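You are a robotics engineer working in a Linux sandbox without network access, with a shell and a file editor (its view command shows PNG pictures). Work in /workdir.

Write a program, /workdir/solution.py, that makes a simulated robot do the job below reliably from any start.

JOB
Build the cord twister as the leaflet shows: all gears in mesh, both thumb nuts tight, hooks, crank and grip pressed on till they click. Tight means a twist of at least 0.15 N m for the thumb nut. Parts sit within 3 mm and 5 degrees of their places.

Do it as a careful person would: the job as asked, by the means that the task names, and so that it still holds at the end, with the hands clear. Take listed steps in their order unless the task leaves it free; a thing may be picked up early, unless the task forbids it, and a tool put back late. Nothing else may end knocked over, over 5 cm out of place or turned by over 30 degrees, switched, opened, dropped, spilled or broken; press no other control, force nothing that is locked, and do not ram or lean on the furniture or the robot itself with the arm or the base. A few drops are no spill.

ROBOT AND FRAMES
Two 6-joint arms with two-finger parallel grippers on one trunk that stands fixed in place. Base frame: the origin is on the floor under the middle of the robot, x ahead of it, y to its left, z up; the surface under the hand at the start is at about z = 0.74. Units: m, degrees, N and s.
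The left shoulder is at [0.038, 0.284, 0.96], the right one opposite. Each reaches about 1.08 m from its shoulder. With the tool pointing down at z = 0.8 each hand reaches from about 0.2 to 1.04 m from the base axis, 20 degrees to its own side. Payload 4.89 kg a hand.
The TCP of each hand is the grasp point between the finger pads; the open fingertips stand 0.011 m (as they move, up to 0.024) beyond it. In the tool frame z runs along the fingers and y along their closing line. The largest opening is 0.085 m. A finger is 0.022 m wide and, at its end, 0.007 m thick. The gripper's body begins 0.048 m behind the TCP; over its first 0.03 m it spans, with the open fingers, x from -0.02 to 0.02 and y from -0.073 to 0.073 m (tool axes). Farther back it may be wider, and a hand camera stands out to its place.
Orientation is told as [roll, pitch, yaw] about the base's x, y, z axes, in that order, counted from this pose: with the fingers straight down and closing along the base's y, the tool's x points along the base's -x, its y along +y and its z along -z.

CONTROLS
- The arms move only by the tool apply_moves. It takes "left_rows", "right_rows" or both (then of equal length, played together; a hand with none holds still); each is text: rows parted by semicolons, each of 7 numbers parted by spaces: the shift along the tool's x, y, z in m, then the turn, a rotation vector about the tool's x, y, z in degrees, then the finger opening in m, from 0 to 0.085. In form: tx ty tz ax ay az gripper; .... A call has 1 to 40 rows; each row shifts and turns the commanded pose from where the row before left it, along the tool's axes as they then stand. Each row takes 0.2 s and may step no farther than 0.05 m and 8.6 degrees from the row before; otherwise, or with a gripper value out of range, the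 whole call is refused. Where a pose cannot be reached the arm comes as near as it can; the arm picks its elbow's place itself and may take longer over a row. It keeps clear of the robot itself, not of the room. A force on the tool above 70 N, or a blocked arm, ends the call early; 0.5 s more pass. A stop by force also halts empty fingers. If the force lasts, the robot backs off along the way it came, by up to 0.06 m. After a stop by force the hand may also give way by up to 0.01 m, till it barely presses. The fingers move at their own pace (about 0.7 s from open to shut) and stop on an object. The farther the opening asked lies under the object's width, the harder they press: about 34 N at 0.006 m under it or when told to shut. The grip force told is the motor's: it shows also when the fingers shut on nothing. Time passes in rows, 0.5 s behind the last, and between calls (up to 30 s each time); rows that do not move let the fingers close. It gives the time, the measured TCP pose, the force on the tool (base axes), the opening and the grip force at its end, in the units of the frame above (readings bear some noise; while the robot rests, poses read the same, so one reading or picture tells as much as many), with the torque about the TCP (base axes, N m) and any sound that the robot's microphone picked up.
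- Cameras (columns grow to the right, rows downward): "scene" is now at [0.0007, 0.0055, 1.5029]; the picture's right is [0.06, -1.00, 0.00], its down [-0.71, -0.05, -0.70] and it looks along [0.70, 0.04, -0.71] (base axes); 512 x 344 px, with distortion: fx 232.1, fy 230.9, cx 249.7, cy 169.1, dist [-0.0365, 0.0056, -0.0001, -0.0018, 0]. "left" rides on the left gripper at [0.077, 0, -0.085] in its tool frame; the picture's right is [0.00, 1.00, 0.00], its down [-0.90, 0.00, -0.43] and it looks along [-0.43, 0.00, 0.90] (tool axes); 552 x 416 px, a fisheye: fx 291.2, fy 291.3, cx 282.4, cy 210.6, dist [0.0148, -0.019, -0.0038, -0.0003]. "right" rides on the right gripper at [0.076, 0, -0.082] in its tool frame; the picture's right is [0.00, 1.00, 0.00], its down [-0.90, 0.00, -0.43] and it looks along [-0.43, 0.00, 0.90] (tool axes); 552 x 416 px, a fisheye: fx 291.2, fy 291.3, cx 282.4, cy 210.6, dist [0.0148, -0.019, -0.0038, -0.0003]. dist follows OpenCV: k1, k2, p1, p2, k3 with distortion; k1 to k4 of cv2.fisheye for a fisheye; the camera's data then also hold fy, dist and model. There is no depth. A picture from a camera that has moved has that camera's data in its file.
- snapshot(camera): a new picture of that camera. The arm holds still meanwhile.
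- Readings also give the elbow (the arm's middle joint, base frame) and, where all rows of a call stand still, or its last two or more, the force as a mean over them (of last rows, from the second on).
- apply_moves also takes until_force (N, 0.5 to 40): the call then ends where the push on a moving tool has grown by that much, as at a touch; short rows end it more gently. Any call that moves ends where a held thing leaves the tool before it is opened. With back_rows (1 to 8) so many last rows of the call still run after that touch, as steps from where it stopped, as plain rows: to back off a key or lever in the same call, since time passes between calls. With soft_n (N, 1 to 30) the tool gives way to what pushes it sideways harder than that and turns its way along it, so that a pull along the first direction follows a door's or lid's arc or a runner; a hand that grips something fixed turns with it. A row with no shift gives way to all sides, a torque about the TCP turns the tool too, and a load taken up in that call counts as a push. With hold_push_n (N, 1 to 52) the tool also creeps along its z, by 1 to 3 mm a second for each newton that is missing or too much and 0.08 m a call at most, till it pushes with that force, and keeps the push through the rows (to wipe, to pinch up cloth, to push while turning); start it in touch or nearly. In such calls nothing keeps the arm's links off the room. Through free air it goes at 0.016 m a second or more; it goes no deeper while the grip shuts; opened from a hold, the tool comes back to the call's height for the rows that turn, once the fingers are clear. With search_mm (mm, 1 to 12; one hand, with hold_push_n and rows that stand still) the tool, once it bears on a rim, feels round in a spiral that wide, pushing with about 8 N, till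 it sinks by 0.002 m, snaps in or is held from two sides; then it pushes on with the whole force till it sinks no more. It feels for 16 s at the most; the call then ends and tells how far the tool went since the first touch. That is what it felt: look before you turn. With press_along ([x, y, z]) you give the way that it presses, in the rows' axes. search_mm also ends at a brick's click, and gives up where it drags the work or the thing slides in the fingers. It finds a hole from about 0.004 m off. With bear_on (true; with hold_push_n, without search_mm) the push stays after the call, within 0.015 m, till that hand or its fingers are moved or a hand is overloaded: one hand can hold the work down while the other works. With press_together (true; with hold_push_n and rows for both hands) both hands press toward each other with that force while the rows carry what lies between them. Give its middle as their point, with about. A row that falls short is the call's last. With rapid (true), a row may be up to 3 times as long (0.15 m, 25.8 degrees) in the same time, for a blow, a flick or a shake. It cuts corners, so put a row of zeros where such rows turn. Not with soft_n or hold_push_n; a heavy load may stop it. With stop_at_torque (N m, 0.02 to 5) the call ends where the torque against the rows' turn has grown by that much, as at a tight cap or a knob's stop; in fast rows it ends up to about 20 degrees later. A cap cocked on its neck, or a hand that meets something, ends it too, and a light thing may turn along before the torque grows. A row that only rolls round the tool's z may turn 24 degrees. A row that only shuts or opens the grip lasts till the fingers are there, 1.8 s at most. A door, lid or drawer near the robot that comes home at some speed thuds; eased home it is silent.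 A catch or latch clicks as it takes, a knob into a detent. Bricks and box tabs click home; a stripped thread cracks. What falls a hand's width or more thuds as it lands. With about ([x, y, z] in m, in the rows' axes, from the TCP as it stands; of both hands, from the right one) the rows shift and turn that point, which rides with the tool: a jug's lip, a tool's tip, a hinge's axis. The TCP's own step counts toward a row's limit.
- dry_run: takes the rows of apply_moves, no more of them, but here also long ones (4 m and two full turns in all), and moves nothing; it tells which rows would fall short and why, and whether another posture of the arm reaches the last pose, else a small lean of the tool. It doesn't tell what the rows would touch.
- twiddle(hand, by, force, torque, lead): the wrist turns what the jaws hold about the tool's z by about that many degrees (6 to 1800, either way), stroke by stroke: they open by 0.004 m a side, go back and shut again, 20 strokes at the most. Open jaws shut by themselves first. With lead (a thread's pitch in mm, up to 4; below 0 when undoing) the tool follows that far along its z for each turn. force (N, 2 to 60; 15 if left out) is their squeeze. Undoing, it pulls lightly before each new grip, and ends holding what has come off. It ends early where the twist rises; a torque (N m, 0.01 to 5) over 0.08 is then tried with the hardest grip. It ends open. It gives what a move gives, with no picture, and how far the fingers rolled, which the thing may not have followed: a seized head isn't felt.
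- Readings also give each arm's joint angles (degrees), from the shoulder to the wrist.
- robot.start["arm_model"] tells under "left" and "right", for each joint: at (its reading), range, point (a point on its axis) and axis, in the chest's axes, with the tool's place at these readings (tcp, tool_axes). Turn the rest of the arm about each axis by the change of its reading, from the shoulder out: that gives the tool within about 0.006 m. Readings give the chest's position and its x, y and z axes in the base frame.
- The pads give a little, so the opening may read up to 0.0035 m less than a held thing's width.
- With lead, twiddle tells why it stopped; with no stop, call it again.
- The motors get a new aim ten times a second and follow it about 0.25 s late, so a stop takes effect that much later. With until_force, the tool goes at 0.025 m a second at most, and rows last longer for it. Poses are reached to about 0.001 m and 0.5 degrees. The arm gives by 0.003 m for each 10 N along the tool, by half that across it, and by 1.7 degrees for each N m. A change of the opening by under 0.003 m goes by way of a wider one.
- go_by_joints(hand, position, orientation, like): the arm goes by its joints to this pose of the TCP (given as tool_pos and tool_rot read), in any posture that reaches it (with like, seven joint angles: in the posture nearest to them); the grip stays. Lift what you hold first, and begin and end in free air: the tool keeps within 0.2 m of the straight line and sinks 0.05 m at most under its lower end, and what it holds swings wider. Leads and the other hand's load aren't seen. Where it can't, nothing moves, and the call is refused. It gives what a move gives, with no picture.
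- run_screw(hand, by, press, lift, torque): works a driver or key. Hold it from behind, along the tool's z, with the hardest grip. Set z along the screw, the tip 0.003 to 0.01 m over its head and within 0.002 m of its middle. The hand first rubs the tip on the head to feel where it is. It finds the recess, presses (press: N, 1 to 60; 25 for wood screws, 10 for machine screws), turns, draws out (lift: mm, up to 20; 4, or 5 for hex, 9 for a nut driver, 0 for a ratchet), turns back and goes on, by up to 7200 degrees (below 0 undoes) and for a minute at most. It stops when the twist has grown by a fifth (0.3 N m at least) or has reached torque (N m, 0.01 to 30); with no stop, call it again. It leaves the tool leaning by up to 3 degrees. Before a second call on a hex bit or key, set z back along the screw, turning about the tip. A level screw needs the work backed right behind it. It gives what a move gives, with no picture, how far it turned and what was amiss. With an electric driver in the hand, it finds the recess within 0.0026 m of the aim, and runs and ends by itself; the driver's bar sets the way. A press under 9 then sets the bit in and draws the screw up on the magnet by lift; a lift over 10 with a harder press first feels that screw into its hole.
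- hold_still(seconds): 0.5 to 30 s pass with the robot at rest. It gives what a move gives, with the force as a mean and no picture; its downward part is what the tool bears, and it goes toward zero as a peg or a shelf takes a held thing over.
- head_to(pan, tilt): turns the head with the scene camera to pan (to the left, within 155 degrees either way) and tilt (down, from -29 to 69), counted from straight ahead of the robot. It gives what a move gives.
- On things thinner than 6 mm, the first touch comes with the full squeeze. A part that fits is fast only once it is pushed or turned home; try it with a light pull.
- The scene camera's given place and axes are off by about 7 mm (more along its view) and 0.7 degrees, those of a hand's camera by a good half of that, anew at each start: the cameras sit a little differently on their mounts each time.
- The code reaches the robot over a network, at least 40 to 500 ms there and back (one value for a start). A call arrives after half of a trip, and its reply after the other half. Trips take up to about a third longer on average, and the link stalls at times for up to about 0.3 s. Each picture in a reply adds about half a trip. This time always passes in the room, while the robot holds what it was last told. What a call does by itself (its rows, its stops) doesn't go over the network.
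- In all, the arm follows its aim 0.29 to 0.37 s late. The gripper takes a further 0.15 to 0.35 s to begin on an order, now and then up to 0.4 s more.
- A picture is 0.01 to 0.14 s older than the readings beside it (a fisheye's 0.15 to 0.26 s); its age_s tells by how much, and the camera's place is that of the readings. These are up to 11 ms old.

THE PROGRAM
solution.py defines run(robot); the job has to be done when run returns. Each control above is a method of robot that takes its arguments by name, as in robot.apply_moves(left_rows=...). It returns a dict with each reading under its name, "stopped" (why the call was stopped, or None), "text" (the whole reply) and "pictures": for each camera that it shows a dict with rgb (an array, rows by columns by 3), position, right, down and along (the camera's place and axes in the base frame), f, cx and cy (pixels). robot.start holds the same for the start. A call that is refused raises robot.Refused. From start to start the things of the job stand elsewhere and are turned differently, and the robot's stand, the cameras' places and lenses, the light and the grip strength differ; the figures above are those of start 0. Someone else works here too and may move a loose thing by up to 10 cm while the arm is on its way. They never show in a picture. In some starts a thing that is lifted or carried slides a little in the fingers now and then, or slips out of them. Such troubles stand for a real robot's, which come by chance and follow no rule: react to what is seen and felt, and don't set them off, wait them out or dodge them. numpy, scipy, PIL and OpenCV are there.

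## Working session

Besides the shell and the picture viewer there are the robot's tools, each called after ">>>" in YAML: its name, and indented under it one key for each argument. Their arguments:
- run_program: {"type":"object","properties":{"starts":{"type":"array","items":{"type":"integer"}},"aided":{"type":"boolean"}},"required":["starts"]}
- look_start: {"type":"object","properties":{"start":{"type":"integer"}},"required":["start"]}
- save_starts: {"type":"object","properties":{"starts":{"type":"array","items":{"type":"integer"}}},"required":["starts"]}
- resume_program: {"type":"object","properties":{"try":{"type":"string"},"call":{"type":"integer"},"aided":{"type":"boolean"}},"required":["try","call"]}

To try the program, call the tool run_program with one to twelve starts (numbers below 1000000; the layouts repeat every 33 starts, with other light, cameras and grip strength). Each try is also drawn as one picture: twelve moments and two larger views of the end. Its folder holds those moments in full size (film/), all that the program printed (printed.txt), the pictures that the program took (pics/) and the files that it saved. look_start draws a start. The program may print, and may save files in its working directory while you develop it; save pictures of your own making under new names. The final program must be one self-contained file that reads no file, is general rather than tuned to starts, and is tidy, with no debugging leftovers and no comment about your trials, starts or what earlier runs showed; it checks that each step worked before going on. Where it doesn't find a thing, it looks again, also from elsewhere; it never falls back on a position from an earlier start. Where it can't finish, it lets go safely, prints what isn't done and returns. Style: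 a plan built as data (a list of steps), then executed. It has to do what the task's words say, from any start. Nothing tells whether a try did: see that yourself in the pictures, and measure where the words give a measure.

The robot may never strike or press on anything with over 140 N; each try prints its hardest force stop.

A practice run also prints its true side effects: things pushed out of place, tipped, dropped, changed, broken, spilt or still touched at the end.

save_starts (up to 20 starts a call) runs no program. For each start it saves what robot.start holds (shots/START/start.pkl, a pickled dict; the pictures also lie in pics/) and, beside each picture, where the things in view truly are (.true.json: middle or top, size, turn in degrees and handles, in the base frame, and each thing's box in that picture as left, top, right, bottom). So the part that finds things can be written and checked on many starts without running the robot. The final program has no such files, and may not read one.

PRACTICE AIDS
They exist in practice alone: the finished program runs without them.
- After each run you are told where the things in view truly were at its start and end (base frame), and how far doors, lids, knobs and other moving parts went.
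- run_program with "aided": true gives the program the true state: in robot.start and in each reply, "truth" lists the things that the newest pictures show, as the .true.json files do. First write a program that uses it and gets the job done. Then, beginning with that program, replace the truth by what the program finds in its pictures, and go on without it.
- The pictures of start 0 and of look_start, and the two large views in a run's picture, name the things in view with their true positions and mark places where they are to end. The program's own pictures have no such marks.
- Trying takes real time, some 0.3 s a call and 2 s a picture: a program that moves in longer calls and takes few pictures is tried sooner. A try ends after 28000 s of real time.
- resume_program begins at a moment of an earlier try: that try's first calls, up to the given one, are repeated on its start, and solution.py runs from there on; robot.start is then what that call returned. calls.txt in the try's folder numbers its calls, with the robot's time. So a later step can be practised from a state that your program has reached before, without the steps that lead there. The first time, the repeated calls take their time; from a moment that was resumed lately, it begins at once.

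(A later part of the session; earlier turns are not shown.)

```bash
cd /workdir; cat parts/50_bench.py
```

```text
# ------------------------------------------------------------------ what stands where, and how to get at it

TAKE_GAP, LEAVE_GAP = 14 * MM, 8 * MM
CRAMPED = -10.0
LEANS = range(0, 41, 4)
TURNING_LEANS = (-55, -47, -38, -25, -12, 0, 12, 22, 30, 38)
PAD_SPOTS = list(itertools.product((-7.5, -4, 0, 4, 7.5), (2.5, 5, 8)))


class Trouble(Exception):
    """Something went otherwise than planned. `stale` tells that things may no longer be where they were seen."""

    def __init__(self, text, stale=True):
        super().__init__(text)
        self.stale = stale


@dataclass(eq=False)
class Hold:
    """A way for an arm to hold a thing. `in_hand` and `as_taken` are the thing's pose in the tool's axes."""
    arm: Arm
    thing: Thing
    grasp: Grasp
    yaw: float
    lean: float
    merit: float = 0.0
    in_hand: Pose = None
    as_taken: Pose = None
    turning = False

    def tool(self):
        """The tool's pose for taking the thing. Leaning fingers take it near their lower corner."""
        kind, pose = self.thing.kind, self.thing.pose
        axes = tool_axes(self.yaw + (pose.yaw if self.grasp.yaws else 0), self.lean)
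        touch = np.array([7 * MM * min(1, self.lean / 20), 0, finger_length(self.grasp.width)])
        height = kind.tip_height + (11 * MM - touch[0]) * math.sin(math.radians(self.lean))
        return Pose(pose((self.grasp.spot[0] * MM, self.grasp.spot[1] * MM, height)) - axes @ touch, axes)

    def note_grip(self):
        """The closing fingers have pushed the thing to the middle between them."""
        in_hand = self.arm.tool.inverse() @ self.thing.pose
        off_middle = in_hand(np.array([*self.grasp.spot, 0]) * MM)[1]
        self.in_hand = self.as_taken = in_hand.shifted((0, -off_middle, 0))

    def tool_to_place(self, pose):
        return pose @ self.in_hand.inverse()

    def turned_to(self, point, yaw):
        """The held thing's upright pose at a point, when the tool has this yaw."""
        return Pose.flat(*point, yaw - tool_yaw(self.in_hand.inverse().R))


@dataclass(eq=False)
class TurningHold(Hold):
    """A hold on a fallen part, which the hand turns by changing its lean. Here `in_hand` is an upright frame at the
    level where the part, or else a finger, comes down on the table."""
    taking: Pose = None
    turning = True

    def tool(self):
        return self.taking

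    def note_grip(self):
        pass


def closing_ways(thing, grasp):
    """The tool's yaws at which level fingers meet a grasp, each with the thing's pose once they have squared it."""
    pose = thing.pose
    if grasp.yaws:
        lines = [pose.R @ turn((0, 0, yaw))[:, 1] for yaw in grasp.yaws]
    else:
        lines = [turn((0, 0, bearing(pose.R[:, 2]) + yaw))[:, 1] for yaw in range(0, 360, 30)]
        lines = [line for line in lines if abs(line @ pose.R[:, 2]) < 0.12]
    for line in lines:
        if abs(line[2]) < 0.6:
            yaw, spot = bearing(line) - 90, np.array([*grasp.spot, np.mean(grasp.band)]) * MM
            R = turn(turn((0, 0, yaw))[:, 0] * -math.degrees(math.asin(line[2]))) @ pose.R
            yield yaw, Pose(pose(spot) - R @ spot, R)


def turning_ways(thing, grasp):
    """Tool poses that take a fallen thing, each with the frame that it is set down by and a merit. That is the
    higher the nearer to upright the thing ends, the less it drops and the deeper it lies between the pads."""
    shell, width = thing.kind.shell(), grasp.width
    floor = thing.shell()[:, 2].min()
    for (yaw, pose), lean in itertools.product(closing_ways(thing, grasp), TURNING_LEANS):
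        tilt = math.degrees(math.atan2(-pose.R[:, 2] @ turn((0, 0, yaw))[:, 0], pose.R[2, 2]))
        last_lean = np.clip(lean - tilt, TURNING_LEANS[0], TURNING_LEANS[-1])
        axes, last_axes = tool_axes(yaw, lean), tool_axes(yaw, last_lean)
        below_origin = (shell @ (last_axes @ axes.T @ pose.R)[2]).min()
        for level, (x, depth) in itertools.product(grasp.band, PAD_SPOTS):
            on_pad = (x * MM, 0, finger_length(width) - depth * MM)
            tool = Pose(pose(np.array([*grasp.spot, level]) * MM) - axes @ on_pad, axes)
            if fingertip_level(tool, width) > floor + 1.2 * MM:
                turned = Pose(tool.p, last_axes)
                end = turned @ tool.inverse() @ pose
                drop = max(0.0, end.p[2] + below_origin + MM - fingertip_level(turned, width))
                frame = Pose.flat(*end(thing.kind.middle * (0, 0, 1))[:2], end.p[2] + below_origin - drop, end.yaw)
                merit = (0.8 * min(depth, 11 - abs(x), 0.2 * width / MM) - 0.2 * abs(tilt + last_lean - lean)
                         - 0.8 * drop / MM - 0.02 * (abs(lean) + abs(last_lean)))
                yield merit, tool, turned.inverse() @ frame, yaw, lean


def ease(arm, tool, room):
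    """How good a pose of the tool is, by the room round the hand and the wrist's twist."""
    return min(room, 10 * MM) / MM + 10 * min(room / MM - 2, 0) - 0.006 * abs(arm.twist(tool))


class Bench:
    """The table with the base, the parts fitted to it (by step, in its axes), the loose parts that stand upright
    and those that may have fallen. `odds` tells for each cell how likely a lost part is to be there, and `stretch`
    is the range of y in which the kit lay at first, where the table surely is."""

    def __init__(self, arms):
        self.arms = arms
        self.table = self.stretch = self.base = self.rest = None
        self.loose, self.fallen, self.fitted = [], [], {}
        self.odds = np.ones(GRID.shape[:2])
        self.failed_grasps = []

    def steps_left(self):
        return [step for step in PLAN if step not in self.fitted]

    def place(self, step):
        return self.base.pose @ self.fitted[step]

    def seat(self, step):
        if step.finish == "click" and step.mate in self.fitted:
            spot = np.subtract((*step.spot, step.level), (*step.mate.spot, step.mate.level))
            return self.place(step.mate) @ Pose(spot * MM)
        return self.base.pose @ Pose(np.array([*step.spot, step.level]) * MM)

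    def part_of(self, step):
        return Thing(step.kind, self.place(step))

    def things(self):
        fitted = [self.part_of(step) for step in self.fitted]
        return [thing for thing in (self.base, self.rest, *fitted, *self.loose, *self.fallen) if thing]

    def missing(self, kind):
        """How many parts of a kind are still needed but not found."""
        found = sum(part.kind is kind for part in self.loose + self.fallen)
        return sum(step.kind is kind for step in self.steps_left()) - found

    def lookalikes(self, kind):
        """Solids that contain the known things which could be taken for a part of this kind."""
        return [solid for thing in self.things() for solid in thing.bulk()
                if thing.kind.tint == kind.tint and kind is not PLATE or (kind, thing.kind) == (SPACER, PLATE)]

    def forget(self, thing):
        for things in (self.loose, self.fallen):
            things[:] = [other for other in things if other is not thing]

    def lost_near(self, *points):
        self.odds = 1 / (1 + (np.minimum(depth_in(footprint(np.array(points), 0)), 0) / 0.1) ** 2)

    def note_part(self, kind, pose):
        """Counts a part that was looked at closely among the upright or the fallen ones."""
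        levels = [z for z in (TABLE, TABLE + REST_HEIGHT * (kind is PLATE)) if abs(pose.p[2] - z) < 2.5 * MM]
        if levels and pose.tilt < (1.5 if kind is PLATE else 4):
            self.loose.append(Thing(kind, Pose.flat(*pose.p[:2], levels[0], pose.yaw)))
        else:
            self.fallen.append(Thing(kind, pose))

    def obstacles(self, near, without=None):
        points = np.vstack([thing.shell() for thing in self.things() if not (without and thing.same_as(without))])
        return np.vstack([points[np.linalg.norm(points - near, axis=1) < 0.25], near - UP])

    def bulk(self, without=None):
        """Solids that contain the fitted parts."""
        return [solid for step in self.fitted if step is not without for solid in self.part_of(step).bulk()]

    def sight_of_base(self, arm, tool):
        """How well (0 to 1) a picture from this pose of the tool would fix the base's place."""
        as_seen = arm.view.tool @ tool.inverse()
        return min(1.0, base_sides_seen(arm.view, as_seen @ self.base.pose).min() / 60)

    def lookout(self, arm, tool):
        """A pose at carrying height, as near above this one as a good view of the base allows."""
        poses = [arm.drawn_in(tool.at_level(self.carry_level()).shifted(back * tool.R[:, 0] * (1, 1, 0)), 0.004)
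                 for back in np.arange(0, 0.12, 0.02)]
        return max(poses, key=lambda pose: self.sight_of_base(arm, pose))

    def carry_level(self):
        """The TCP's height at which a carried part clears everything."""
        return max([TABLE + 0.053] + [thing.top() for thing in self.things()]) + 0.048

    def upright_parts(self, views):
        """The loose parts that pictures of the whole table show."""
        kinds, parts = [step.kind for step in self.steps_left()], []
        free = ~footprint(self.base.shell(), 4 * MM)
        if PLATE in kinds:
            allowed = free & footprint(GRID[self.table], 0)
            pose, quality = find_large(views, PLATE, (TABLE + REST_HEIGHT, TABLE), allowed)
            if quality > FOUND:
                parts.append(Thing(PLATE, pose))
                for solid in PLATE_BLOCKS:
                    free &= ~footprint(pose(solid), 4 * MM)
                if not self.rest and pose.p[2] > TABLE + REST_HEIGHT / 2:
                    self.rest = Thing(PLATE_REST, pose.at_level(TABLE))
        wanted = {kind: kinds.count(kind) for kind in kinds if kind is not PLATE}
        return parts + find_small(views, wanted, TABLE, free & (depth_in(self.table) > -6 * MM))

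    def setback(self, tool):
        """What a pose of the tool loses in merit for being like ones at which a grasp has failed."""
        return 8 * sum(gap(failed.p, tool.p) < 8 * MM and np.trace(failed.R.T @ tool.R) > 2.85
                       for failed in self.failed_grasps)

    def holds(self, thing, grasps, leans):
        """The ways to take a thing, each with the least lean that reaches it."""
        points = self.obstacles(thing.pose.p, thing)
        for arm in self.arms:
            for grasp in grasps:
                for yaw in grasp.yaws or arm.yaws_at(thing.pose.p):
                    ways = (Hold(arm, thing, grasp, yaw, lean) for lean in leans)
                    hold = next((way for way in ways if arm.reaches(way.tool())), None)
                    if hold:
                        room = clearance(hold.tool(), grasp.width, grasp.width + TAKE_GAP, points)
                        hold.merit = (ease(arm, hold.tool(), room) - self.setback(hold.tool())
                                      - 0.2 * hold.lean - 3 * (grasp is not grasps[0]))
                        hold.in_hand = hold.tool().inverse() @ thing.pose
                        yield hold

    def turning_holds(self, thing):
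        """The best ways to take a fallen part so that it can be set down upright, or nearer to that."""
        others, shell, best = self.obstacles(thing.pose.p, thing), thing.shell(), -math.inf
        grasps = thing.kind.grasps + thing.kind.rim_grasps
        ways = [(grasp, *way) for grasp in grasps for way in turning_ways(thing, grasp)]
        for grasp, merit, tool, in_hand, yaw, lean in sorted(ways, key=lambda way: -way[1]):
            arms = [arm for arm in self.arms if merit + 10 > best and arm.reaches(tool)]
            if arms:
                points = np.vstack([others, shell[np.abs((shell - tool.p) @ tool.R[:, 1]) > grasp.width / 2 + 3 * MM]])
                room = min(clearance(tool.raised(z), grasp.width, grasp.width + TAKE_GAP, points)
                           for z in (0, 0.01, 0.02))
                for arm in arms:
                    worth = merit + ease(arm, tool, room) - self.setback(tool) - 3 * (grasp is not grasps[0])
                    best = max(best, worth)
                    yield TurningHold(arm, thing, grasp, yaw, lean, worth, in_hand, taking=tool)

    def direct_holds(self, step, thing):
        """The upright holds with which a thing can go straight to its seat."""
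        for hold in self.holds(thing, thing.kind.grasps[:1], [0]):
            tool = hold.tool_to_place(self.seat(step))
            if hold.arm.reaches(tool) if hold.grasp.yaws else hold.arm.covers(tool.p):
                yield hold

    def choose(self, step, busy):
        """The best hold on a part for a step, and whether it takes the part straight to its seat."""
        parts = [thing for thing in self.loose if thing.kind is step.kind]
        worth = lambda hold: hold.merit + (hold.arm is busy) - 5 * gap(hold.thing.pose.p, self.seat(step).p)
        direct = [hold for part in parts for hold in self.direct_holds(step, part)]
        if direct and max(hold.merit for hold in direct) > CRAMPED:
            return max(direct, key=worth), True
        others = [hold for part in parts for hold in self.holds(part, step.kind.grasps, LEANS)]
        if not others:
            raise Trouble(f"no {step.kind.name} is seen within reach")
        best = max(others + direct, key=lambda hold: worth(hold) + 5 * (hold in direct))
        if best.merit < CRAMPED:
            best = max([best, *self.turning_holds(best.thing)], key=lambda hold: hold.merit)
        return best, best in direct

    def placings(self, hold, point, yaws, opening):
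        """The held thing's upright poses at a point, for those of the tool's yaws that reach, each with its merit."""
        points = self.obstacles(point)
        for yaw in yaws:
            pose = hold.turned_to(point, yaw)
            tool = hold.tool_to_place(pose)
            if hold.arm.reaches(tool):
                yield pose, ease(hold.arm, tool, clearance(tool, hold.grasp.width, opening, points))

    def fitting_yaw(self, step, hold):
        """The tool's yaw at the seat: the fingers have room, and the camera sees the mate and the base."""
        seat = self.seat(step)
        if hold.grasp.yaws:
            return tool_yaw(hold.tool_to_place(seat).R)

        def worth(option):
            tool = hold.tool_to_place(option[0])
            to_mate = self.place(step.mate).p - seat.p if step.mate else -tool.R[:, 0]
            facing = math.cos(math.radians(bearing(tool.R[:, 0]) - bearing(to_mate)))
            return option[1] + 3 * facing + 2 * self.sight_of_base(hold.arm, tool.raised((step.entry + 10) * MM))

        options = list(self.placings(hold, seat.p, hold.arm.yaws_at(seat.p), hold.grasp.width + LEAVE_GAP))
        if not options:
            raise Trouble(f"the seat of the {step.kind.name} is out of reach", stale=False)
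        return tool_yaw(hold.tool_to_place(max(options, key=worth)[0]).R)

    def goal(self, step, hold, yaw, offset=0.0):
        """The tool's pose with the held part on its seat. A gear is turned into mesh, and then by `offset` teeth."""
        seat, period = self.seat(step), step.kind.period
        pose = seat if hold.grasp.yaws else hold.turned_to(seat.p, yaw)
        if step.mate and period:
            mate = self.place(step.mate)
            line = bearing(seat.p - mate.p)
            in_mesh = line + 180 - period * (0.5 - offset - (line - mate.yaw) / step.mate.kind.period)
            pose = pose @ Pose.flat(0, 0, 0, wrap(in_mesh - pose.yaw, period))
        return hold.tool_to_place(pose)

    def free_place(self, hold, step=None, keep_out=False):
        """A pose on the table for the held thing, if possible one from which it can go straight to a step's seat."""
        kind, arm = hold.thing.kind, hold.arm
        taken = np.any([footprint(thing.shell(), 0) for thing in self.things()], 0) | keep_out
        room = depth_in(self.table & ~taken)
        spots = on_plane(GRID[::5, ::5].reshape(-1, 2), TABLE)
        in_stretch = np.searchsorted(self.stretch, spots[:, 1]) == 1
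        spots = spots[arm.covers(spots, 0.02) & (room[cells(spots)] > 0.01) & in_stretch]
        aim = self.seat(step).p if step else arm.tool.p
        takers = [other for other in self.arms if step and other.covers(aim)] or [arm]
        spare, enough = (0.15, 0.07) if hold.turning else (0.02, 0.04)
        handy = np.any([other.covers(spots, spare) for other in takers], 0)
        turns = np.arange(0, 360, 15) if hold.grasp.yaws else [0]
        rim = kind.shell()[cv2.convexHull(kind.shell()[:, :2].astype(np.float32), returnPoints=False)[:, 0]]
        rim = np.vstack([rim * share for share in (0, 0.33, 0.67, 1)])
        margin = np.array([room[cells(spots[:, None] + Pose.flat(0, 0, 0, yaw)(rim))].min(1) for yaw in turns])
        distance = np.linalg.norm(spots - aim, axis=1)
        worth = np.minimum(margin, enough) - 0.05 * distance + 0.1 * handy - (margin < 5 * MM)
        fallback = None
        for k in np.argsort(-worth, axis=None)[:400]:
            which, spot = np.unravel_index(k, worth.shape)
            turned = hold.tool_to_place(Pose.flat(*spots[spot], turns[which]))
            yaws = [tool_yaw(turned.R)] if hold.grasp.yaws else arm.yaws_at(spots[spot])[::2]
            options = self.placings(hold, spots[spot], yaws, hold.grasp.width + LEAVE_GAP)
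            pose, merit = max(options, key=lambda option: option[1], default=(None, -99))
            if merit > 2 and margin[which, spot] >= 5 * MM:
                fallback = fallback or pose
                if not step or any(way.merit > 2 for way in self.direct_holds(step, Thing(kind, pose))):
                    return pose
        if not fallback:
            raise Trouble(f"there is no free place for the {kind.name}")
        return fallback

    def lane(self, shift):
        """The cells that the base sweeps when it is shifted."""
        return footprint(np.vstack([self.base.shell(), self.base.shell() + shift]), 12 * MM)

    def dragging_holds(self, shift):
        """The ways to slide the base: by two of its pins or by a fitted part, the nearer to its middle the better."""
        for thing in [self.base] + [self.part_of(step) for step in self.fitted if step.finish == "rest"]:
            for hold in self.holds(thing, thing.kind.grasps, LEANS):
                hold.merit -= 0.1 * gap(hold.tool().p, self.base.pose.p) / MM
                if hold.arm.reaches(hold.tool().shifted(shift)):
                    yield hold

    def in_lane(self, lane):
        return [thing for thing in (self.rest, *self.loose) if thing and lane[cells(thing.shell())].any()]

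    def needed_shift(self):
        """None if all the seats are in reach; else the shift of the base that brings them there at the least effort."""
        steps = self.steps_left()
        seats = np.array([self.seat(step).p for step in steps])
        if np.any([arm.covers(seats, (1.5 if self.fitted else 8) * MM) for arm in self.arms], 0).all():
            return None
        shifts = on_plane(np.stack(np.meshgrid(*[np.arange(-0.2, 0.2, 0.01)] * 2), -1).reshape(-1, 2), 0)
        covered = np.array([arm.covers(seats + shifts[:, None], 14 * MM) for arm in self.arms])
        effort = np.linalg.norm(shifts, axis=1)
        for part in self.loose:
            its_seats = covered[:, :, [step.kind is part.kind for step in steps]]
            takers = np.array([arm.covers(part.pose.p) for arm in self.arms])
            effort += 0.008 * (1 - its_seats[takers].any(0).mean(1))
        on_table = depth_in(self.table)[cells(self.base.shell()[::10] + shifts[:, None])].min(1) > 0
        options = []
        for k in sorted(np.flatnonzero(covered.any(0).all(1) & on_table), key=effort.__getitem__)[:150]:
            in_the_way = self.in_lane(self.lane(shifts[k]))
            if self.rest not in in_the_way:
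                options.append((effort[k] + sum(0.1 if t.kind is PLATE else 0.02 for t in in_the_way), k))
        if not options:
            raise Trouble("the base cannot be brought within reach")
        return shifts[min(options)[1]]
```

```bash
cd /workdir; cat parts/60_build.py
```

```text
# ------------------------------------------------------------------ the work

SURVEY_POINTS = [(0.68, 0.46, 0), (0.86, 0.46, 15), (0.86, 0.15, 15), (0.68, 0.15, 0)]
CALIBRATION_VIEWS = [(-110, 0, 0.2), (-45, 25, 0.2), (0, 0, 0.17), (45, -10, 0.24), (110, 10, 0.2)]
CLOSE_VIEWS = [(-120, 14, 0.2), (-40, 14, 0.2), (40, 14, 0.2), (120, 14, 0.2)]
HOVER = 0.05
SEATED = 3 * MM
TRIES = 10


class Builder:
    """Does the steps, one arm at a time, while the other waits at its side."""

    def __init__(self, robot):
        self.robot = robot
        self.arms = [Arm(robot, "left"), Arm(robot, "right")]
        self.bench = Bench(self.arms)
        self.busy, self.load, self.done = self.arms[0], None, []
        self.surveys, self.calibrated, self.stale = 0, False, True
        self.troubles = (Trouble, robot.Refused, *FIT_ERRORS)

    # ---- moving

    def go(self, *legs, **options):
        """Moves the busy arm. Returns whether it got to the end; a part that has left the hand is trouble."""
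        arrived = self.busy.move(*legs, **options)
        if self.load and abs(self.load.arm.width - self.load.grasp.width) > 5 * MM:
            lost, self.load = self.load, None
            self.bench.lost_near(lost.thing.pose.p, lost.arm.tool.p)
            raise Trouble(f"the {lost.thing.kind.name} slipped from the fingers")
        return arrived

    def pace(self):
        """The longest row across the table. Parts are carried without haste: one that falls at speed rolls far."""
        return CARRY if self.load and self.load.arm is self.busy else FAST

    def travel(self, arm, goal, opening=None):
        """Up, across and down to the goal."""
        if arm is not self.busy:
            self.park()
            self.busy = arm
        level = self.bench.carry_level() + 0.03 * bool(self.load and self.load.turning)
        start, end = (pose.at_level(max(pose.p[2], level)) for pose in (arm.aim, goal))
        rise = [Leg(start, step=0.02, rest=1)] if arm.aim.p[2] < level - 2 * MM else []
        sink = [Leg(end), Leg(goal, step=0.015)] if goal.p[2] < level - 2 * MM else []
        if not self.go(*rise, Leg(end, opening, self.pace()), *sink):
            raise Trouble(f"the {arm.hand} arm was stopped on its way")
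        arm.set_aim(goal)

    def park(self):
        self.travel(self.busy, Pose((0.55, 0.5 * self.busy.side, TABLE + 0.26), TOOL_DOWN))

    # ---- looking

    def arms_in_turn(self):
        return sorted(self.arms, key=lambda arm: arm is not self.busy)

    def look_from(self, arm, poses):
        """A picture from each of the poses, or from as near to it as the arm gets at a safe height."""
        views = []
        for pose in poses:
            pose = arm.drawn_in(pose.at_level(max(pose.p[2], self.bench.carry_level())))
            if views:
                self.go(Leg(pose, step=self.pace(), rest=2))
            else:
                self.travel(arm, pose, None if self.load and self.load.arm is arm else WIDE)
            views.append(arm.look())
        return views

    def look_round(self, arm, point, stations):
        """Pictures of a point from several sides. Each station is the tool's twist, its lean and the distance."""
        poses = []
        for yaw, lean, distance in stations:
            axes = tool_axes(arm.azimuth(Pose(point, TOOL_DOWN)) + yaw, lean)
            poses.append(Pose(point - axes @ (arm.mount.p + distance * np.array([-0.25, 0, 0.968])), axes))
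        return self.look_from(arm, poses)

    def survey(self):
        """Looks over the whole table with both hands, each time from other points, and notes where things are."""
        bench, views, first = self.bench, {}, not self.calibrated
        yaw, shift = ((0, 0), (25, 0.03), (-25, -0.03))[self.surveys % 3]
        if not self.surveys:
            self.park()
            self.busy = self.arms[1]
        self.surveys += 1
        for arm in self.arms_in_turn():
            views[arm] = self.look_from(arm, [Pose((x + shift, arm.side * y - 0.04, TABLE + 0.26),
                                                   tool_axes(arm.side * yaw, lean)) for x, y, lean in SURVEY_POINTS])
        every = [view for arm in views for view in views[arm]]
        pose, quality = find_large(every, BASE, [TABLE + SHEET_HEIGHT], footprint(GRID[table_top(every)], 0))
        if quality < 0.4:
            raise Trouble("the base is not seen")
        if first:
            pose = self.calibrate_cameras(pose)
            for arm in views:
                for view in views[arm]:
                    view.remount(arm.mount)
        else:
            pose = min(pose, pose @ Pose.flat(0, 0, 0, 180), key=lambda p: abs(wrap(p.yaw - bench.base.pose.yaw)))
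        bench.base = Thing(BASE, pose)
        top = table_top(every)
        bench.table = top | footprint(bench.base.shell(), 0.02) & footprint(GRID[top], 0)
        parts = bench.upright_parts(every)
        if first:
            bench.stretch = np.sort([thing.pose.p[1] for thing in (bench.base, *parts)])[[0, -1]]
        bench.loose = [part for part in parts if first or any(part.same_as(known) for known in bench.loose)]
        bench.fallen = [part for part in parts if part not in bench.loose]
        if not self.load:
            for kind in dict.fromkeys(step.kind for step in bench.steps_left()):
                self.search(kind, every)
            self.stale = False

    def calibrate_cameras(self, base):
        """Finds how each camera sits on its hand, from pictures of the base. Returns the base's pose."""
        every = []
        for arm in self.arms_in_turn():
            views = self.look_round(arm, base.p, CALIBRATION_VIEWS)
            mount, base, quality = calibrate(views, base)
            if quality < FOUND:
                raise Trouble("the pictures of the base do not agree")
            arm.mount = mount
            every += views
        self.calibrated = True
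        return facing_pins(every, base)

    def search(self, kind, views):
        """Looks closely at the parts that have turned up in new places, then for those still missing."""
        bench, unsure = self.bench, []
        for part in [part for part in bench.fallen if part.kind is kind]:
            bench.forget(part)
            if not self.inspect(kind, part.pose):
                unsure.append(part)
        if bench.missing(kind):
            views = [view.without(bench.lookalikes(kind)) for view in views]
            for place in likely_places(views, kind, bench.odds * (depth_in(bench.table) > -6 * MM)):
                if bench.missing(kind):
                    self.inspect(kind, place)
        bench.loose += unsure[:bench.missing(kind)]

    def inspect(self, kind, near):
        """Finds out from all sides whether a part of this kind is near a place, and how it lies."""
        bench, swing = self.bench, 20 * (self.surveys % 3 - 1)
        arm = min(self.arms, key=lambda arm: gap(arm.shoulder, near.p) - 0.05 * (arm is self.busy))
        views = self.look_round(arm, near.p, [(yaw + swing, lean, distance) for yaw, lean, distance in CLOSE_VIEWS])
        floor = TABLE + SHEET_HEIGHT * (depth_in(footprint(bench.base.shell(), 0))[cells(near.p)] > 0.03)
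        pose, quality = pose_in_space([view.without(bench.lookalikes(kind)) for view in views], kind, near, floor)
        bench.odds[footprint(near.p[None], 0.025)] *= 0.5
        if quality > FOUND:
            bench.note_part(kind, pose)
        return quality > FOUND

    def see_base(self, view, behind=()):
        """Corrects the base's pose, in the directions that the picture shows."""
        base, behind = self.bench.base, self.bench.bulk() + list(behind)
        freedom = np.diag([0, 0, 0, 0, 0, 2.0])
        freedom[:2, :2] = base.pose.R[:2, :2] * 3.0 * (base_sides_seen(view, base.pose, behind) >= 25)
        pose, quality = refine([view], BASE, base.pose, freedom, (6, 4, 3, 2), behind)
        if quality < FOUND:
            raise Trouble("the base is not where it was")
        base.pose = pose

    def see_load(self, view):
        """Notes how the part sits in the fingers. Returns the solids that it hides the table with."""
        hold, kind = self.load, self.load.thing.kind
        axes, expected, behind = view.tool.R, view.tool @ hold.as_taken, self.bench.lookalikes(kind)

        def fit(guess, drop, tilt):
            freedom = np.zeros((6, 5))
            freedom[:3, :3] = np.c_[3 * axes[:, 0], 0.5 * axes[:, 1], drop * UP]
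            freedom[3:, 3:] = np.c_[tilt * axes[:, 1], 3 * bool(kind.period) * UP]
            return refine([view], kind, guess, freedom, (4, 3, 2, 2), behind)

        pose, quality = fit(expected, *((1.0, 2.0) if kind is PLATE else (0.05, 0.3)))
        if quality < 0.7 or np.linalg.norm(pose.p - expected.p) > 1.5 * MM:
            middle = view.tool((0, 0, finger_length(view.width)))
            across = np.cross(axes[:, 1], middle - view.eye.p)
            slides = np.outer(np.arange(-10, 10.1, 0.5) * MM, across / np.linalg.norm(across))
            guesses = [Pose(expected.p, turn(tilt * axes[:, 1]) @ expected.R)
                       for tilt in (range(-30, 31, 10) if kind is CRANK else [0])]
            fits = [fit(best_match(view, kind, guess, middle, slides, behind), 2.0, 5.0) for guess in guesses]
            slid, slid_quality = max(fits, key=lambda option: option[1] - 0.004 * option[0].tilt)
            turned = kind.period and np.linalg.norm(turn_vector(slid.R @ expected.R.T)) > 5
            if slid_quality > max(0.7, quality - 0.05) and (turned or np.linalg.norm(slid.p - expected.p) > 1.5 * MM):
                pose, quality = slid, slid_quality
        if quality > 0.5:
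            hold.in_hand = view.tool.inverse() @ pose
        return Thing(kind, view.tool @ hold.in_hand).bulk()

    def see_on_pin(self, view, kind, guess, heights=(0,), behind=()):
        """Fits a part that sits on its pin, turned a little from the guess, at one of the heights above it."""
        guess = best_match(view, kind, guess, guess.p + UP * kind.height / 2, np.outer(heights, UP), behind)
        freedom = np.diag([0.3, 0.3, 2.0 if len(heights) > 1 else 0, 0, 0, 4.0 * bool(kind.period)])
        return refine([view], kind, guess, freedom, (3, 2), behind)

    def note_fitted(self, step, pose):
        self.bench.fitted[step] = self.bench.base.pose.inverse() @ Pose.flat(*self.bench.seat(step).p, pose.yaw)

    def note_unfitted(self, step):
        self.bench.lost_near(self.bench.seat(step).p)
        del self.bench.fitted[step]

    # ---- taking and leaving

    def sight(self, hold):
        """Corrects the place of the thing that the hand hovers over."""
        thing, kind = hold.thing, hold.thing.kind
        turns = None if kind.solids else [0]
        pose, quality = locate(hold.arm.look(), kind.on_table or kind, thing.pose, 10 * MM, turns)
        if quality < FOUND:
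            self.bench.forget(thing)
            self.bench.lost_near(thing.pose.p)
            raise Trouble(f"the {kind.name} is not where it was")
        moved, thing.pose = gap(pose.p, thing.pose.p), pose
        if moved > 6 * MM or hold.arm.spare_reach(hold.tool().at_level(HIGHEST_WORK)) < 0:
            raise Trouble(f"the {kind.name} has shifted", stale=False)

    def take(self, hold):
        arm, thing, width = hold.arm, hold.thing, hold.grasp.width
        clear = thing.top() + 4 * MM - fingertip_level(hold.tool(), width)
        self.travel(arm, hold.tool().raised(max(clear, HOVER - thing.kind.tip_height)), width + TAKE_GAP)
        if not hold.turning:
            self.sight(hold)
        tool = hold.tool()
        down = self.go(Leg(tool, step=SLOW, rest=1), until_force=6) or arm.tool.p[2] < tool.p[2] + 2 * MM
        if down:
            self.go(Leg(arm.aim, 0.0, rest=2))
        self.bench.forget(thing)
        if not down or abs(arm.width - width) > 3.5 * MM:
            self.bench.failed_grasps.append(tool)
            self.go(Leg(arm.aim, width + TAKE_GAP, rest=2))
            raise Trouble(f"the fingers did not get {'a hold on' if down else 'down to'} the {thing.kind.name}")
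        hold.note_grip()
        self.load = hold

    def let_go(self):
        """Takes the push off the part and opens the fingers. Returns where the part was left."""
        arm, hold = self.busy, self.load
        pose = arm.tool @ hold.in_hand
        self.load = None
        self.go(Leg(arm.aim.at_level(max(arm.aim.p[2], arm.tool.p[2]))))
        self.go(Leg(arm.aim, hold.grasp.width + LEAVE_GAP, rest=2))
        return Pose.flat(*pose.p, pose.yaw)

    def lift_off(self, height):
        self.go(Leg(self.busy.aim.raised(0.012), step=0.006), Leg(self.busy.aim.raised(height), step=0.015, rest=2))

    def set_down(self, step=None, keep_out=False):
        hold, arm = self.load, self.load.arm
        tool = hold.tool_to_place(self.bench.free_place(hold, step, keep_out))
        self.travel(arm, tool.raised(0.04))
        self.go(Leg(tool.raised(5 * MM), step=SLOW), Leg(tool.raised(-6 * MM), step=CREEP), until_force=4)
        if arm.tool.p[2] > tool.p[2] + 12 * MM:
            raise Trouble(f"the place for the {hold.thing.kind.name} is not free")
        part = Thing(hold.thing.kind, self.let_go().at_level(TABLE))
        self.lift_off(0.03)
        if not hold.turning:
            self.bench.loose.append(part)
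        elif not self.inspect(part.kind, part.pose):
            self.bench.lost_near(part.pose.p)
            raise Trouble(f"the {part.kind.name} did not stay where it was set down")

    def stand_up_fallen(self):
        """Takes the fallen parts and sets them down again, till they stand upright on the table."""
        for _ in range(8):
            if not self.bench.fallen:
                return
            part = self.bench.fallen[0]
            self.take(self.best(self.bench.turning_holds(part), part))
            self.set_down()
        raise Trouble("a fallen part does not stay upright")

    # ---- the steps

    def bring_base_within_reach(self):
        """If a seat is too far for both arms, clears a lane and slides the base along it."""
        bench = self.bench
        shift = bench.needed_shift()
        if shift is None:
            return
        lane = bench.lane(shift)
        for part in bench.in_lane(lane):
            self.take(self.best(bench.holds(part, part.kind.grasps, LEANS), part))
            self.set_down(keep_out=lane)
        hold = self.best(bench.dragging_holds(shift), bench.base)
        self.take(hold)
        try:
            self.go(Leg(self.busy.aim.shifted(shift), step=SLOW, rest=2), until_force=25)
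        finally:
            if self.load:
                bench.base.pose = bench.base.pose.shifted((self.let_go().p - hold.thing.pose.p) * (1, 1, 0))
        self.lift_off(HOVER)
        self.see_base(self.busy.look())

    @staticmethod
    def best(holds, thing):
        hold = max(holds, key=lambda hold: hold.merit, default=None)
        if not hold:
            raise Trouble(f"the {thing.kind.name} is out of reach")
        return hold

    def fetch(self, step):
        """Gets a part into a hand that reaches its seat, if need be by way of a place on the table."""
        for _ in range(4):
            hold, direct = self.bench.choose(step, self.busy)
            self.take(hold)
            if direct:
                return
            self.set_down(step)
        raise Trouble(f"the {step.kind.name} cannot be brought to its seat")

    def line_up(self, step, yaw, offset):
        """Looks at the part in the hand, the base and the mate. Returns the tool's pose with the part seated."""
        view = self.busy.look()
        hidden = self.see_load(view)
        self.see_base(view, hidden)
        if step.mate:
            pose, quality = self.see_on_pin(view, step.mate.kind, self.bench.place(step.mate),
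                                            behind=hidden + self.bench.bulk(step.mate) * (step.finish == "click"))
            if quality > 0.5:
                self.note_fitted(step.mate, pose)
        goal = self.bench.goal(step, self.load, yaw, offset)
        if goal.tilt < 170:
            raise Trouble(f"the {step.kind.name} has tipped in the fingers", stale=False)
        return goal

    def press(self, force, **options):
        arm = self.busy
        self.go(Leg(arm.aim, rest=4), hold_push_n=force, **options)
        arm.aim = arm.tool

    def lower(self, step, goal):
        """Lowers the part onto its pin, feeling for the hole if it stops on top. Returns whether it went home."""
        arm, entry = self.busy, step.entry * MM
        home = THREAD_START if step.finish == "screw" else 0.0
        left = lambda: arm.tool.p[2] - goal.p[2] - home
        arm.snapped = False
        self.go(Leg(goal.raised(entry + 5 * MM), step=SLOW, rest=2))
        self.go(Leg(goal.raised(home - 3 * MM), step=CREEP, rest=1), until_force=9)
        if left() > SEATED and not arm.snapped:
            self.press(10, search_mm=3)
        if step.finish != "click":
            return left() < SEATED
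        for force in (13, 18):
            if not arm.snapped and left() < SEATED + MM:
                self.press(force)
        return arm.snapped or left() < SEATED and self.holds_against_a_pull()

    def holds_against_a_pull(self):
        start = self.busy.aim
        fast = not self.go(Leg(start.raised(7 * MM), step=MM), until_force=4)
        if fast:
            self.go(Leg(start, step=CREEP), until_force=9)
        return fast

    def insert(self, step):
        arm, bench = self.busy, self.bench
        yaw = bench.fitting_yaw(step, self.load)
        for offset in (0, 0, 0.2, -0.2):
            self.travel(arm, bench.lookout(arm, bench.goal(step, self.load, yaw, offset)))
            self.travel(arm, self.line_up(step, yaw, offset).raised((step.entry + 10) * MM))
            if self.lower(step, self.line_up(step, yaw, offset)):
                return
            self.go(Leg(arm.aim.raised(10 * MM), step=SLOW))
        raise Trouble(f"the {step.kind.name} does not go onto its seat")

    def tighten(self, step):
        """Turns the nut that rests on its stud down till it takes the torque."""
        arm, yaw = self.busy, tool_yaw(self.busy.aim.R)
        for _ in range(6):
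            arm.set_aim(Pose(self.bench.seat(step).p + UP * (5.5 * MM + finger_length(2 * NUT.radius)), tool_axes(yaw)))
            arm.note(self.robot.twiddle(hand=arm.hand, by=1800, force=15, torque=NUT_TORQUE, lead=THREAD_PITCH))
            stop, arm.aim, arm.opening = arm.reply["stopped"] or "", arm.tool, arm.width
            yaw = tool_yaw(arm.tool.R)
            if "torque asked" in stop:
                return
            if "nothing" in stop:
                self.note_unfitted(step)
                break
            self.see_base(arm.look())
        raise Trouble("the thumb nut does not get tight")

    def looks_seated(self, step, view):
        heights = [0.0] if step.kind is PLATE else np.arange(-2, step.entry + 2, 1.0) * MM
        pose, quality = self.see_on_pin(view, step.kind, self.bench.place(step), heights)
        seated = quality > 0.5 and pose.p[2] < self.bench.seat(step).p[2] + SEATED
        if seated:
            self.note_fitted(step, pose)
        return seated

    def check_seated(self, step):
        """Looks at the part after the hand has left it, in doubt from all sides. A click is proof enough."""
        view = self.busy.look()
        self.see_base(view)
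        if self.looks_seated(step, view) or step.finish == "click":
            return
        views = self.look_round(self.busy, self.bench.seat(step).p, CLOSE_VIEWS)
        if not any(self.looks_seated(step, view) for view in views):
            if step.finish == "rest":
                self.note_unfitted(step)
            raise Trouble(f"the {step.kind.name} does not sit on its seat")

    def come_back(self, step):
        """Brings open fingers round a part that is on its seat already."""
        part = self.bench.part_of(step)
        hold = self.best(self.bench.holds(part, step.kind.grasps[:1], [0]), part)
        self.travel(hold.arm, hold.tool().raised(HOVER), hold.grasp.width + LEAVE_GAP)
        self.see_base(hold.arm.look())
        part.pose = self.bench.place(step)
        self.go(Leg(hold.tool().raised(3 * MM), step=SLOW), until_force=6)

    def fit(self, step):
        if step in self.bench.fitted:
            self.come_back(step)
        else:
            self.bring_base_within_reach()
            self.fetch(step)
            self.insert(step)
            self.note_fitted(step, self.let_go())
        if step.finish == "screw":
            self.tighten(step)
        self.lift_off(0.045)
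        self.check_seated(step)
        self.done.append(step)

    def put_away(self):
        if self.load:
            self.set_down()

    def carry_out(self, step):
        """Does a step. After trouble it frees the hand, looks again and starts the step anew."""
        for attempt in range(TRIES):
            try:
                if self.load and self.stale and attempt % 2 == 0:
                    self.survey()
                self.put_away()
                if self.stale:
                    self.survey()
                self.stand_up_fallen()
                self.fit(step)
                return True
            except self.troubles as trouble:
                print(f"{step.kind.name}: {trouble}")
                self.stale |= getattr(trouble, "stale", True)
        return False

    def lay_down_here(self):
        if self.load:
            self.go(Leg(self.busy.aim.at_level(TABLE), step=SLOW), until_force=4)
            self.let_go()

    def withdraw(self):
        """Frees the hand, on a free place if it can, and takes the arm away from the work."""
        for action in (self.put_away, self.lay_down_here, self.park):
            try:
                action()
            except self.troubles as trouble:
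                print(trouble)


def run(robot):
    builder = Builder(robot)
    for step in PLAN:
        if not builder.carry_out(step):
            break
    builder.withdraw()
    missing = [step.kind.name for step in PLAN if step not in builder.done]
    print("Not fitted: " + ", ".join(missing) if missing else "The cord twister is built.")
```

```bash
cd /workdir; sed -n 1,95p runs/021_start53/log.txt | cut -c1-200 | sed -n 25,95p; cat runs/021_start53/printed.txt | head -20
```

```text
  89  186  seated True
  89  186 STEP 1 hook gear
  89  186  take right hook gear [689.2  77.9 740. ] twist 0 lean 0 merit 10.0
  92  190     sight hook gear [0.4 0.9 0. ] q 0.97
  94  195     held [ 0.3  0.  33.9] 15.9 36.9
  97  202     inhand hook gear [0.1 0.  0. ] yaw -0.2 tilt 0.2 q 0.95
  97  202     see_base base [-0.2 -0.2  0. ] yaw 0.0 tilt 0.0 q 1.00
  97  202     see_on_pin idler gear [-0.1 -0.3  0. ] yaw 1.0 tilt 0.0 q 0.98
 100  206     inhand hook gear [0.2 0.  0. ] yaw -0.1 tilt 0.2 q 0.93
 100  206     see_base base [0.1 0.  0. ] yaw -0.0 tilt 0.0 q 1.00
 100  206     see_on_pin idler gear [-0.2 -0.1  0. ] yaw 0.9 tilt 0.0 q 1.00
 102  212  lower True [-0.1 -0.2  0.3] twist -85
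 104  214  let go [ 854.9 -131.1  762.1] lean 0 twist -85
 106  217     see_base base [-0.3 -0.   0. ] yaw -0.0 tilt 0.0 q 1.00
 106  217     see_on_pin hook gear [ 0.2 -0.3 -1.6] yaw -0.7 tilt 0.0 q 0.91
 106  217  seated True
 106  217 STEP 2 hook gear
 106  217  take right hook gear [719.4 151.2 740. ] twist 0 lean 0 merit 10.0
 109  222     sight hook gear [0.1 0.6 0. ] q 0.94
 111  228     held [ 0.5  0.  35.1] 16.2 37.4
 114  235     inhand hook gear [-0.2 -0.   0. ] yaw -0.1 tilt 0.3 q 0.92
 114  235     see_base base [0.3 0.1 0. ] yaw -0.0 tilt 0.0 q 1.00
 114  235     see_on_pin idler gear [0.1 0.2 0. ] yaw 1.2 tilt 0.0 q 0.87
 117  238     inhand hook gear [-0.1 -0.   0. ] yaw -0.3 tilt 0.2 q 0.95
 117  238     see_base base [0.1 0.1 0. ] yaw 0.1 tilt 0.0 q 1.00
 117  238     see_on_pin idler gear [0.1 0.  0. ] yaw 1.0 tilt 0.0 q 0.88
 119  244  lower True [-0.   0.2 -0.1] twist 46
 121  247  let go [851.8 -58.6 761.7] lean 0 twist 46
 123  249     see_base base [-0.4  0.1  0. ] yaw -0.1 tilt 0.0 q 1.00
 123  249     see_on_pin hook gear [ 0.3 -0.1 -0.6] yaw -0.6 tilt 0.0 q 0.86
 123  249  seated True
 123  249 STEP 3 hook gear
 123  249  take left hook gear [788.5 174.4 740. ] twist 0 lean 0 merit 10.0
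 128  259     sight hook gear [-0.3 -1.5  0. ] q 0.95
 130  265     held [-0.1  0.  34.8] 15.4 36.8
 133  275 TROUBLE the place for the hook gear is not free
 157  328 SURVEY 12 [('plate', 922, 250), ('pacer', 763, -415), ('pacer', 642, -493), ('b nut', 760, -475), ('b nut', 725, -231), (' hook', 925, -435), (' grip', 885, -339), (' hook', 866, -466), ('cr
 164  365  let go [639.7 399.8 739.9] lean 0 twist 10
 194  428   INSPECT large gear [ 735.9 -112.   740. ] -> q 0.96 tilt 0 z 0 None
 194  428 SURVEY 14 [('plate', 924, 250), ('pacer', 642, -494), ('pacer', 763, -415), ('b nut', 726, -231), ('b nut', 761, -476), (' grip', 886, -338), (' hook', 651, -46), (' hook', 925, -435), (' ho
 194  428 STEP 3 hook gear
 194  428  take left hook gear [752. 245. 740.] twist 0 lean 0 merit 10.0
 199  453     sight hook gear [ 1.  -1.4  0. ] q 0.93
 201  459     held [ 0.1  0.  34.4] 16.4 37.0
 206  473  let go [709.9  -0.3 739.9] lean 0 twist -10
 207  476  take right hook gear [709.9  -0.3 740. ] twist 0 lean 0 merit 10.0
 212  486     sight hook gear [0.2 0.5 0. ] q 0.94
 214  491     held [-0.1  0.  34.3] 16.1 36.5
 217  497     inhand hook gear [ 0. -0.  0.] yaw 0.4 tilt 0.1 q 0.97
 217  497     see_base base [-0.2  0.3  0. ] yaw -0.0 tilt 0.0 q 0.99
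 217  497     see_on_pin idler gear [-0.2  0.4  0. ] yaw 0.9 tilt 0.0 q 0.92
 220  500     inhand hook gear [ 0. -0.  0.] yaw 0.2 tilt 0.1 q 0.96
 220  500     see_base base [-0.1  0.   0. ] yaw -0.0 tilt 0.0 q 0.98
 220  500     see_on_pin idler gear [-0.2  0.5  0. ] yaw -0.9 tilt 0.0 q 0.94
 222  506  lower True [-0.1  0.1  0.3] twist 135
 224  509  let go [816.7 -96.2 762.1] lean 0 twist 135
 226  511     see_base base [ 0.2 -0.1  0. ] yaw 0.0 tilt 0.0 q 0.99
 226  511     see_on_pin hook gear [-0.   0.3 -1. ] yaw -0.8 tilt 0.0 q 0.88
 226  511  seated True
 226  511 STEP 4 hook gear
 226  511  take left hook gear [640.3 400.7 740. ] twist 0 lean 0 merit 10.0
 231  521     sight hook gear [-0.   0.5  0. ] q 0.95
 233  526     held [-0.7  0.  34.2] 16.0 36.7
 238  542  let go [790.2  79.9 740.1] lean 0 twist 10
 239  545  take right hook gear [790.2  79.9 740. ] twist 0 lean 0 merit 10.0
 244  555     sight hook gear [0.6 1.2 0. ] q 0.93
 246  560     held [-1.   0.  34.2] 15.6 37.0
 249  566     inhand hook gear [-0.2 -0.   0. ] yaw -0.2 tilt 0.0 q 0.97
 249  566     see_base base [0.1 0.1 0. ] yaw -0.1 tilt 0.0 q 0.99
 249  566     see_on_pin idler gear [ 0.1 -0.1  0. ] yaw 0.9 tilt 0.0 q 0.94
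 252  570     inhand hook gear [-0.2 -0.   0. ] yaw -0.2 tilt 0.0 q 0.99
hook gear: the place for the hook gear is not free
hook gear: the place for the hook gear is not free
The cord twister is built.
```

```bash
cd /workdir; cat parts/40_arm.py; sed -n 125,145p runs/021_start53/calls.txt | cut -c1-250
```

```text
# ------------------------------------------------------------------ the arms

ROW = "%.6f %.6f %.6f %.4f %.4f %.4f %.4f"
WIDE = 0.085
FAST, CARRY, SLOW, CREEP = 0.045, 0.012, 0.004, 0.0015
HIGHEST_WORK = TABLE + 0.14
LOWEST_FOREARM = TABLE + 0.14
TWIST_LIMIT = 165.0


@dataclass
class Leg:
    """A straight piece of a path: its end, the opening, the longest row, and rows of rest behind it."""
    pose: Pose
    width: float = None
    step: float = FAST
    rest: int = 0


class Arm:
    """One arm with its hand and camera. It keeps track of the commanded pose, the `aim`."""

    def __init__(self, robot, hand):
        self.robot, self.hand = robot, hand
        self.side = 1 if hand == "left" else -1
        self.snapped = False
        self.note(robot.start)
        self.aim, self.opening = self.tool, WIDE
        camera = robot.start["pictures"][hand]
        axes = Rotation.from_matrix(np.array([camera["right"], camera["down"], camera["along"]], float).T)
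        self.mount = self.tool.inverse() @ Pose(camera["position"], axes.as_matrix())
        self.view = View(camera, 1.0, self.tool, self.mount, self.width)
        self.grey = table_colour(self.view)
        model = robot.start["arm_model"][hand]
        point, axis = np.array(model["point"]), np.array(model["axis"])
        in_plane = lambda v: np.linalg.norm(v - axis[1] * (v @ axis[1]))
        self.shoulder = point[0] + robot.start["chest position"]
        self.span = in_plane(point[3] - point[1]) + in_plane(point[4] - point[3])
        self.wrist_offset = (point[6] - point[0]) @ axis[1]
        self.wrist_link = abs((point[6] - point[5]) @ axis[5])
        self.hand_length = abs((point[5] - model["tcp"]) @ axis[6])
        self.radius = next(r for r in np.arange(1.2, 0.5, -MM)
                           if self.reaches(Pose((self.shoulder[0] + r, self.shoulder[1], TABLE), TOOL_DOWN)))

    def note(self, reply):
        self.reply = reply
        angles = Rotation.from_euler("xyz", reply[self.hand + "_tool_rot"], degrees=True)
        self.tool = Pose(reply[self.hand + "_tool_pos"], angles.as_matrix() @ TOOL_DOWN)
        self.width = reply[self.hand + "_width"]
        self.snapped |= any(line.startswith("heard") and "snap" in line for line in reply["text"].splitlines())

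    def azimuth(self, pose):
        """The direction in which the arm points when the tool has this pose."""
        wrist = pose.p - pose.R[:, 2] * self.hand_length - self.shoulder
        return bearing(wrist) - math.degrees(math.asin(np.clip(self.wrist_offset / math.hypot(*wrist[:2]), -1, 1)))

    def twist(self, pose):
        """The last joint's angle, near enough."""
        return wrap(tool_yaw(pose.R) - self.azimuth(pose))

    def forearm_end(self, pose):
        """Where the forearm ends when the tool has this pose: from the shoulder, in the arm's plane."""
        angle = math.radians(self.azimuth(pose))
        across = np.array([-math.sin(angle), math.cos(angle), 0])
        link = np.cross(pose.R[:, 2], across)
        joint = pose.p - pose.R[:, 2] * self.hand_length - link / np.linalg.norm(link) * self.wrist_link - self.shoulder
        return joint - across * (joint @ across)

    def spare_reach(self, pose):
        """How much farther the arm could stretch at this pose."""
        return self.span - np.linalg.norm(self.forearm_end(pose))

    def reaches(self, pose):
        """Whether the tool can stand at this pose, and at all working heights above it."""
        return (self.spare_reach(pose.at_level(HIGHEST_WORK)) > 0.005 and abs(self.twist(pose)) < TWIST_LIMIT
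                and self.shoulder[2] + self.forearm_end(pose)[2] > LOWEST_FOREARM)

    def covers(self, points, spare=0.0):
        """Which points the tool can reach while it points straight down."""
        return np.linalg.norm(np.asarray(points)[..., :2] - self.shoulder[:2], axis=-1) < self.radius - spare

    def yaws_at(self, point):
        """The tool's yaws that the wrist allows at a point."""
        return self.azimuth(Pose(point, TOOL_DOWN)) + np.arange(-150, 151, 10)

    def drawn_in(self, pose, spare=0.015):
        """The pose, moved toward the shoulder as far as it takes to be in reach."""
        for _ in range(3):
            inward = (self.shoulder - pose.p) * (1, 1, 0)
            pose = pose.shifted(max(0.0, spare - self.spare_reach(pose)) * inward / np.linalg.norm(inward))
        return pose

    def way(self, start, leg):
        """Poses along a leg, a row apart and all in reach. The wrist turns the way that its joint allows."""
        yaws = [self.azimuth(pose) + self.twist(pose) for pose in (start, leg.pose)]
        leans = [turn((0, 0, -yaw)) @ pose.R for yaw, pose in zip(yaws, (start, leg.pose))]
        swing = turn_vector(leans[1] @ leans[0].T)
        angle = abs(yaws[1] - yaws[0]) + np.linalg.norm(swing)
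        count = max(1, math.ceil(max(np.linalg.norm(leg.pose.p - start.p) / leg.step, angle / 8.4)))

        def pose_at(share):
            axes = turn((0, 0, yaws[0] + share * (yaws[1] - yaws[0]))) @ turn(share * swing) @ leans[0]
            return self.drawn_in(Pose(start.p + share * (leg.pose.p - start.p), axes), 0.002)

        while True:
            poses = [pose_at(share) for share in np.arange(1, count + 1) / count]
            if all(np.linalg.norm(a.p - b.p) < 0.0495 for a, b in zip([start] + poses, poses)):
                return poses + poses[-1:] * leg.rest
            count += 1

    def move(self, *legs, **options):
        """Runs along the legs. Returns whether the arm got to their end without a stop."""
        rows, pose = [], self.aim
        for leg in legs:
            self.opening = self.opening if leg.width is None else leg.width
            for following in self.way(pose, leg):
                step, pose = pose.inverse() @ following, following
                rows.append((ROW % (*step.p, *turn_vector(step.R), self.opening), pose))
        for first in range(0, len(rows), 40):
            batch = rows[first:first + 40]
            self.note(self.robot.apply_moves(**{self.hand + "_rows": ";".join(text for text, _ in batch)}, **options))
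            if self.reply["stopped"]:
                self.aim = self.nearest_on([self.aim] + [pose for _, pose in batch])
                return False
            self.aim = batch[-1][1]
            if "short" in self.reply["text"]:
                self.set_aim(self.drawn_in(self.tool))
                return False
        return True

    def nearest_on(self, path):
        """The pose on a path that is nearest to where the tool stands."""
        poses = [Pose(a.p + share * (b.p - a.p), turn(share * turn_vector(b.R @ a.R.T)) @ a.R)
                 for a, b in zip(path, path[1:]) for share in np.linspace(0, 1, 21)]
        tool = self.tool
        return min(poses, key=lambda pose: np.linalg.norm(pose.p - tool.p) + 0.03 * np.linalg.norm(pose.R - tool.R))

    def set_aim(self, pose):
        """Commands a nearby pose outright, after a call that has shifted the aim by itself."""
        angles = Rotation.from_matrix(pose.R @ TOOL_DOWN).as_euler("xyz", degrees=True)
        try:
            self.note(self.robot.go_by_joints(hand=self.hand, position=pose.p.tolist(), orientation=angles.tolist(),
                                              like=self.reply[self.hand + "_joint angles"]))
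            self.aim = pose
        except self.robot.Refused:
            self.aim = self.tool

    def look(self):
        picture = self.robot.snapshot(camera=self.hand)["pictures"][self.hand]
        self.view = View(picture, self.grey, self.tool, self.mount, self.width)
        return self.view
125 254.8 s go_by_joints
126 258.2 s apply_moves
127 259.1 s go_by_joints
128 259.2 s snapshot
129 262.6 s apply_moves
130 264.6 s apply_moves
131 272.4 s apply_moves
132 273.4 s go_by_joints
133 275.0 s apply_moves
134 277.4 s apply_moves
135 278.4 s go_by_joints
136 280.0 s apply_moves
137 289.0 s apply_moves
138 291.8 s apply_moves
139 292.7 s go_by_joints
140 292.8 s snapshot
141 297.1 s apply_moves
142 297.2 s snapshot
143 303.7 s apply_moves
144 303.8 s snapshot
145 308.0 s apply_moves
```

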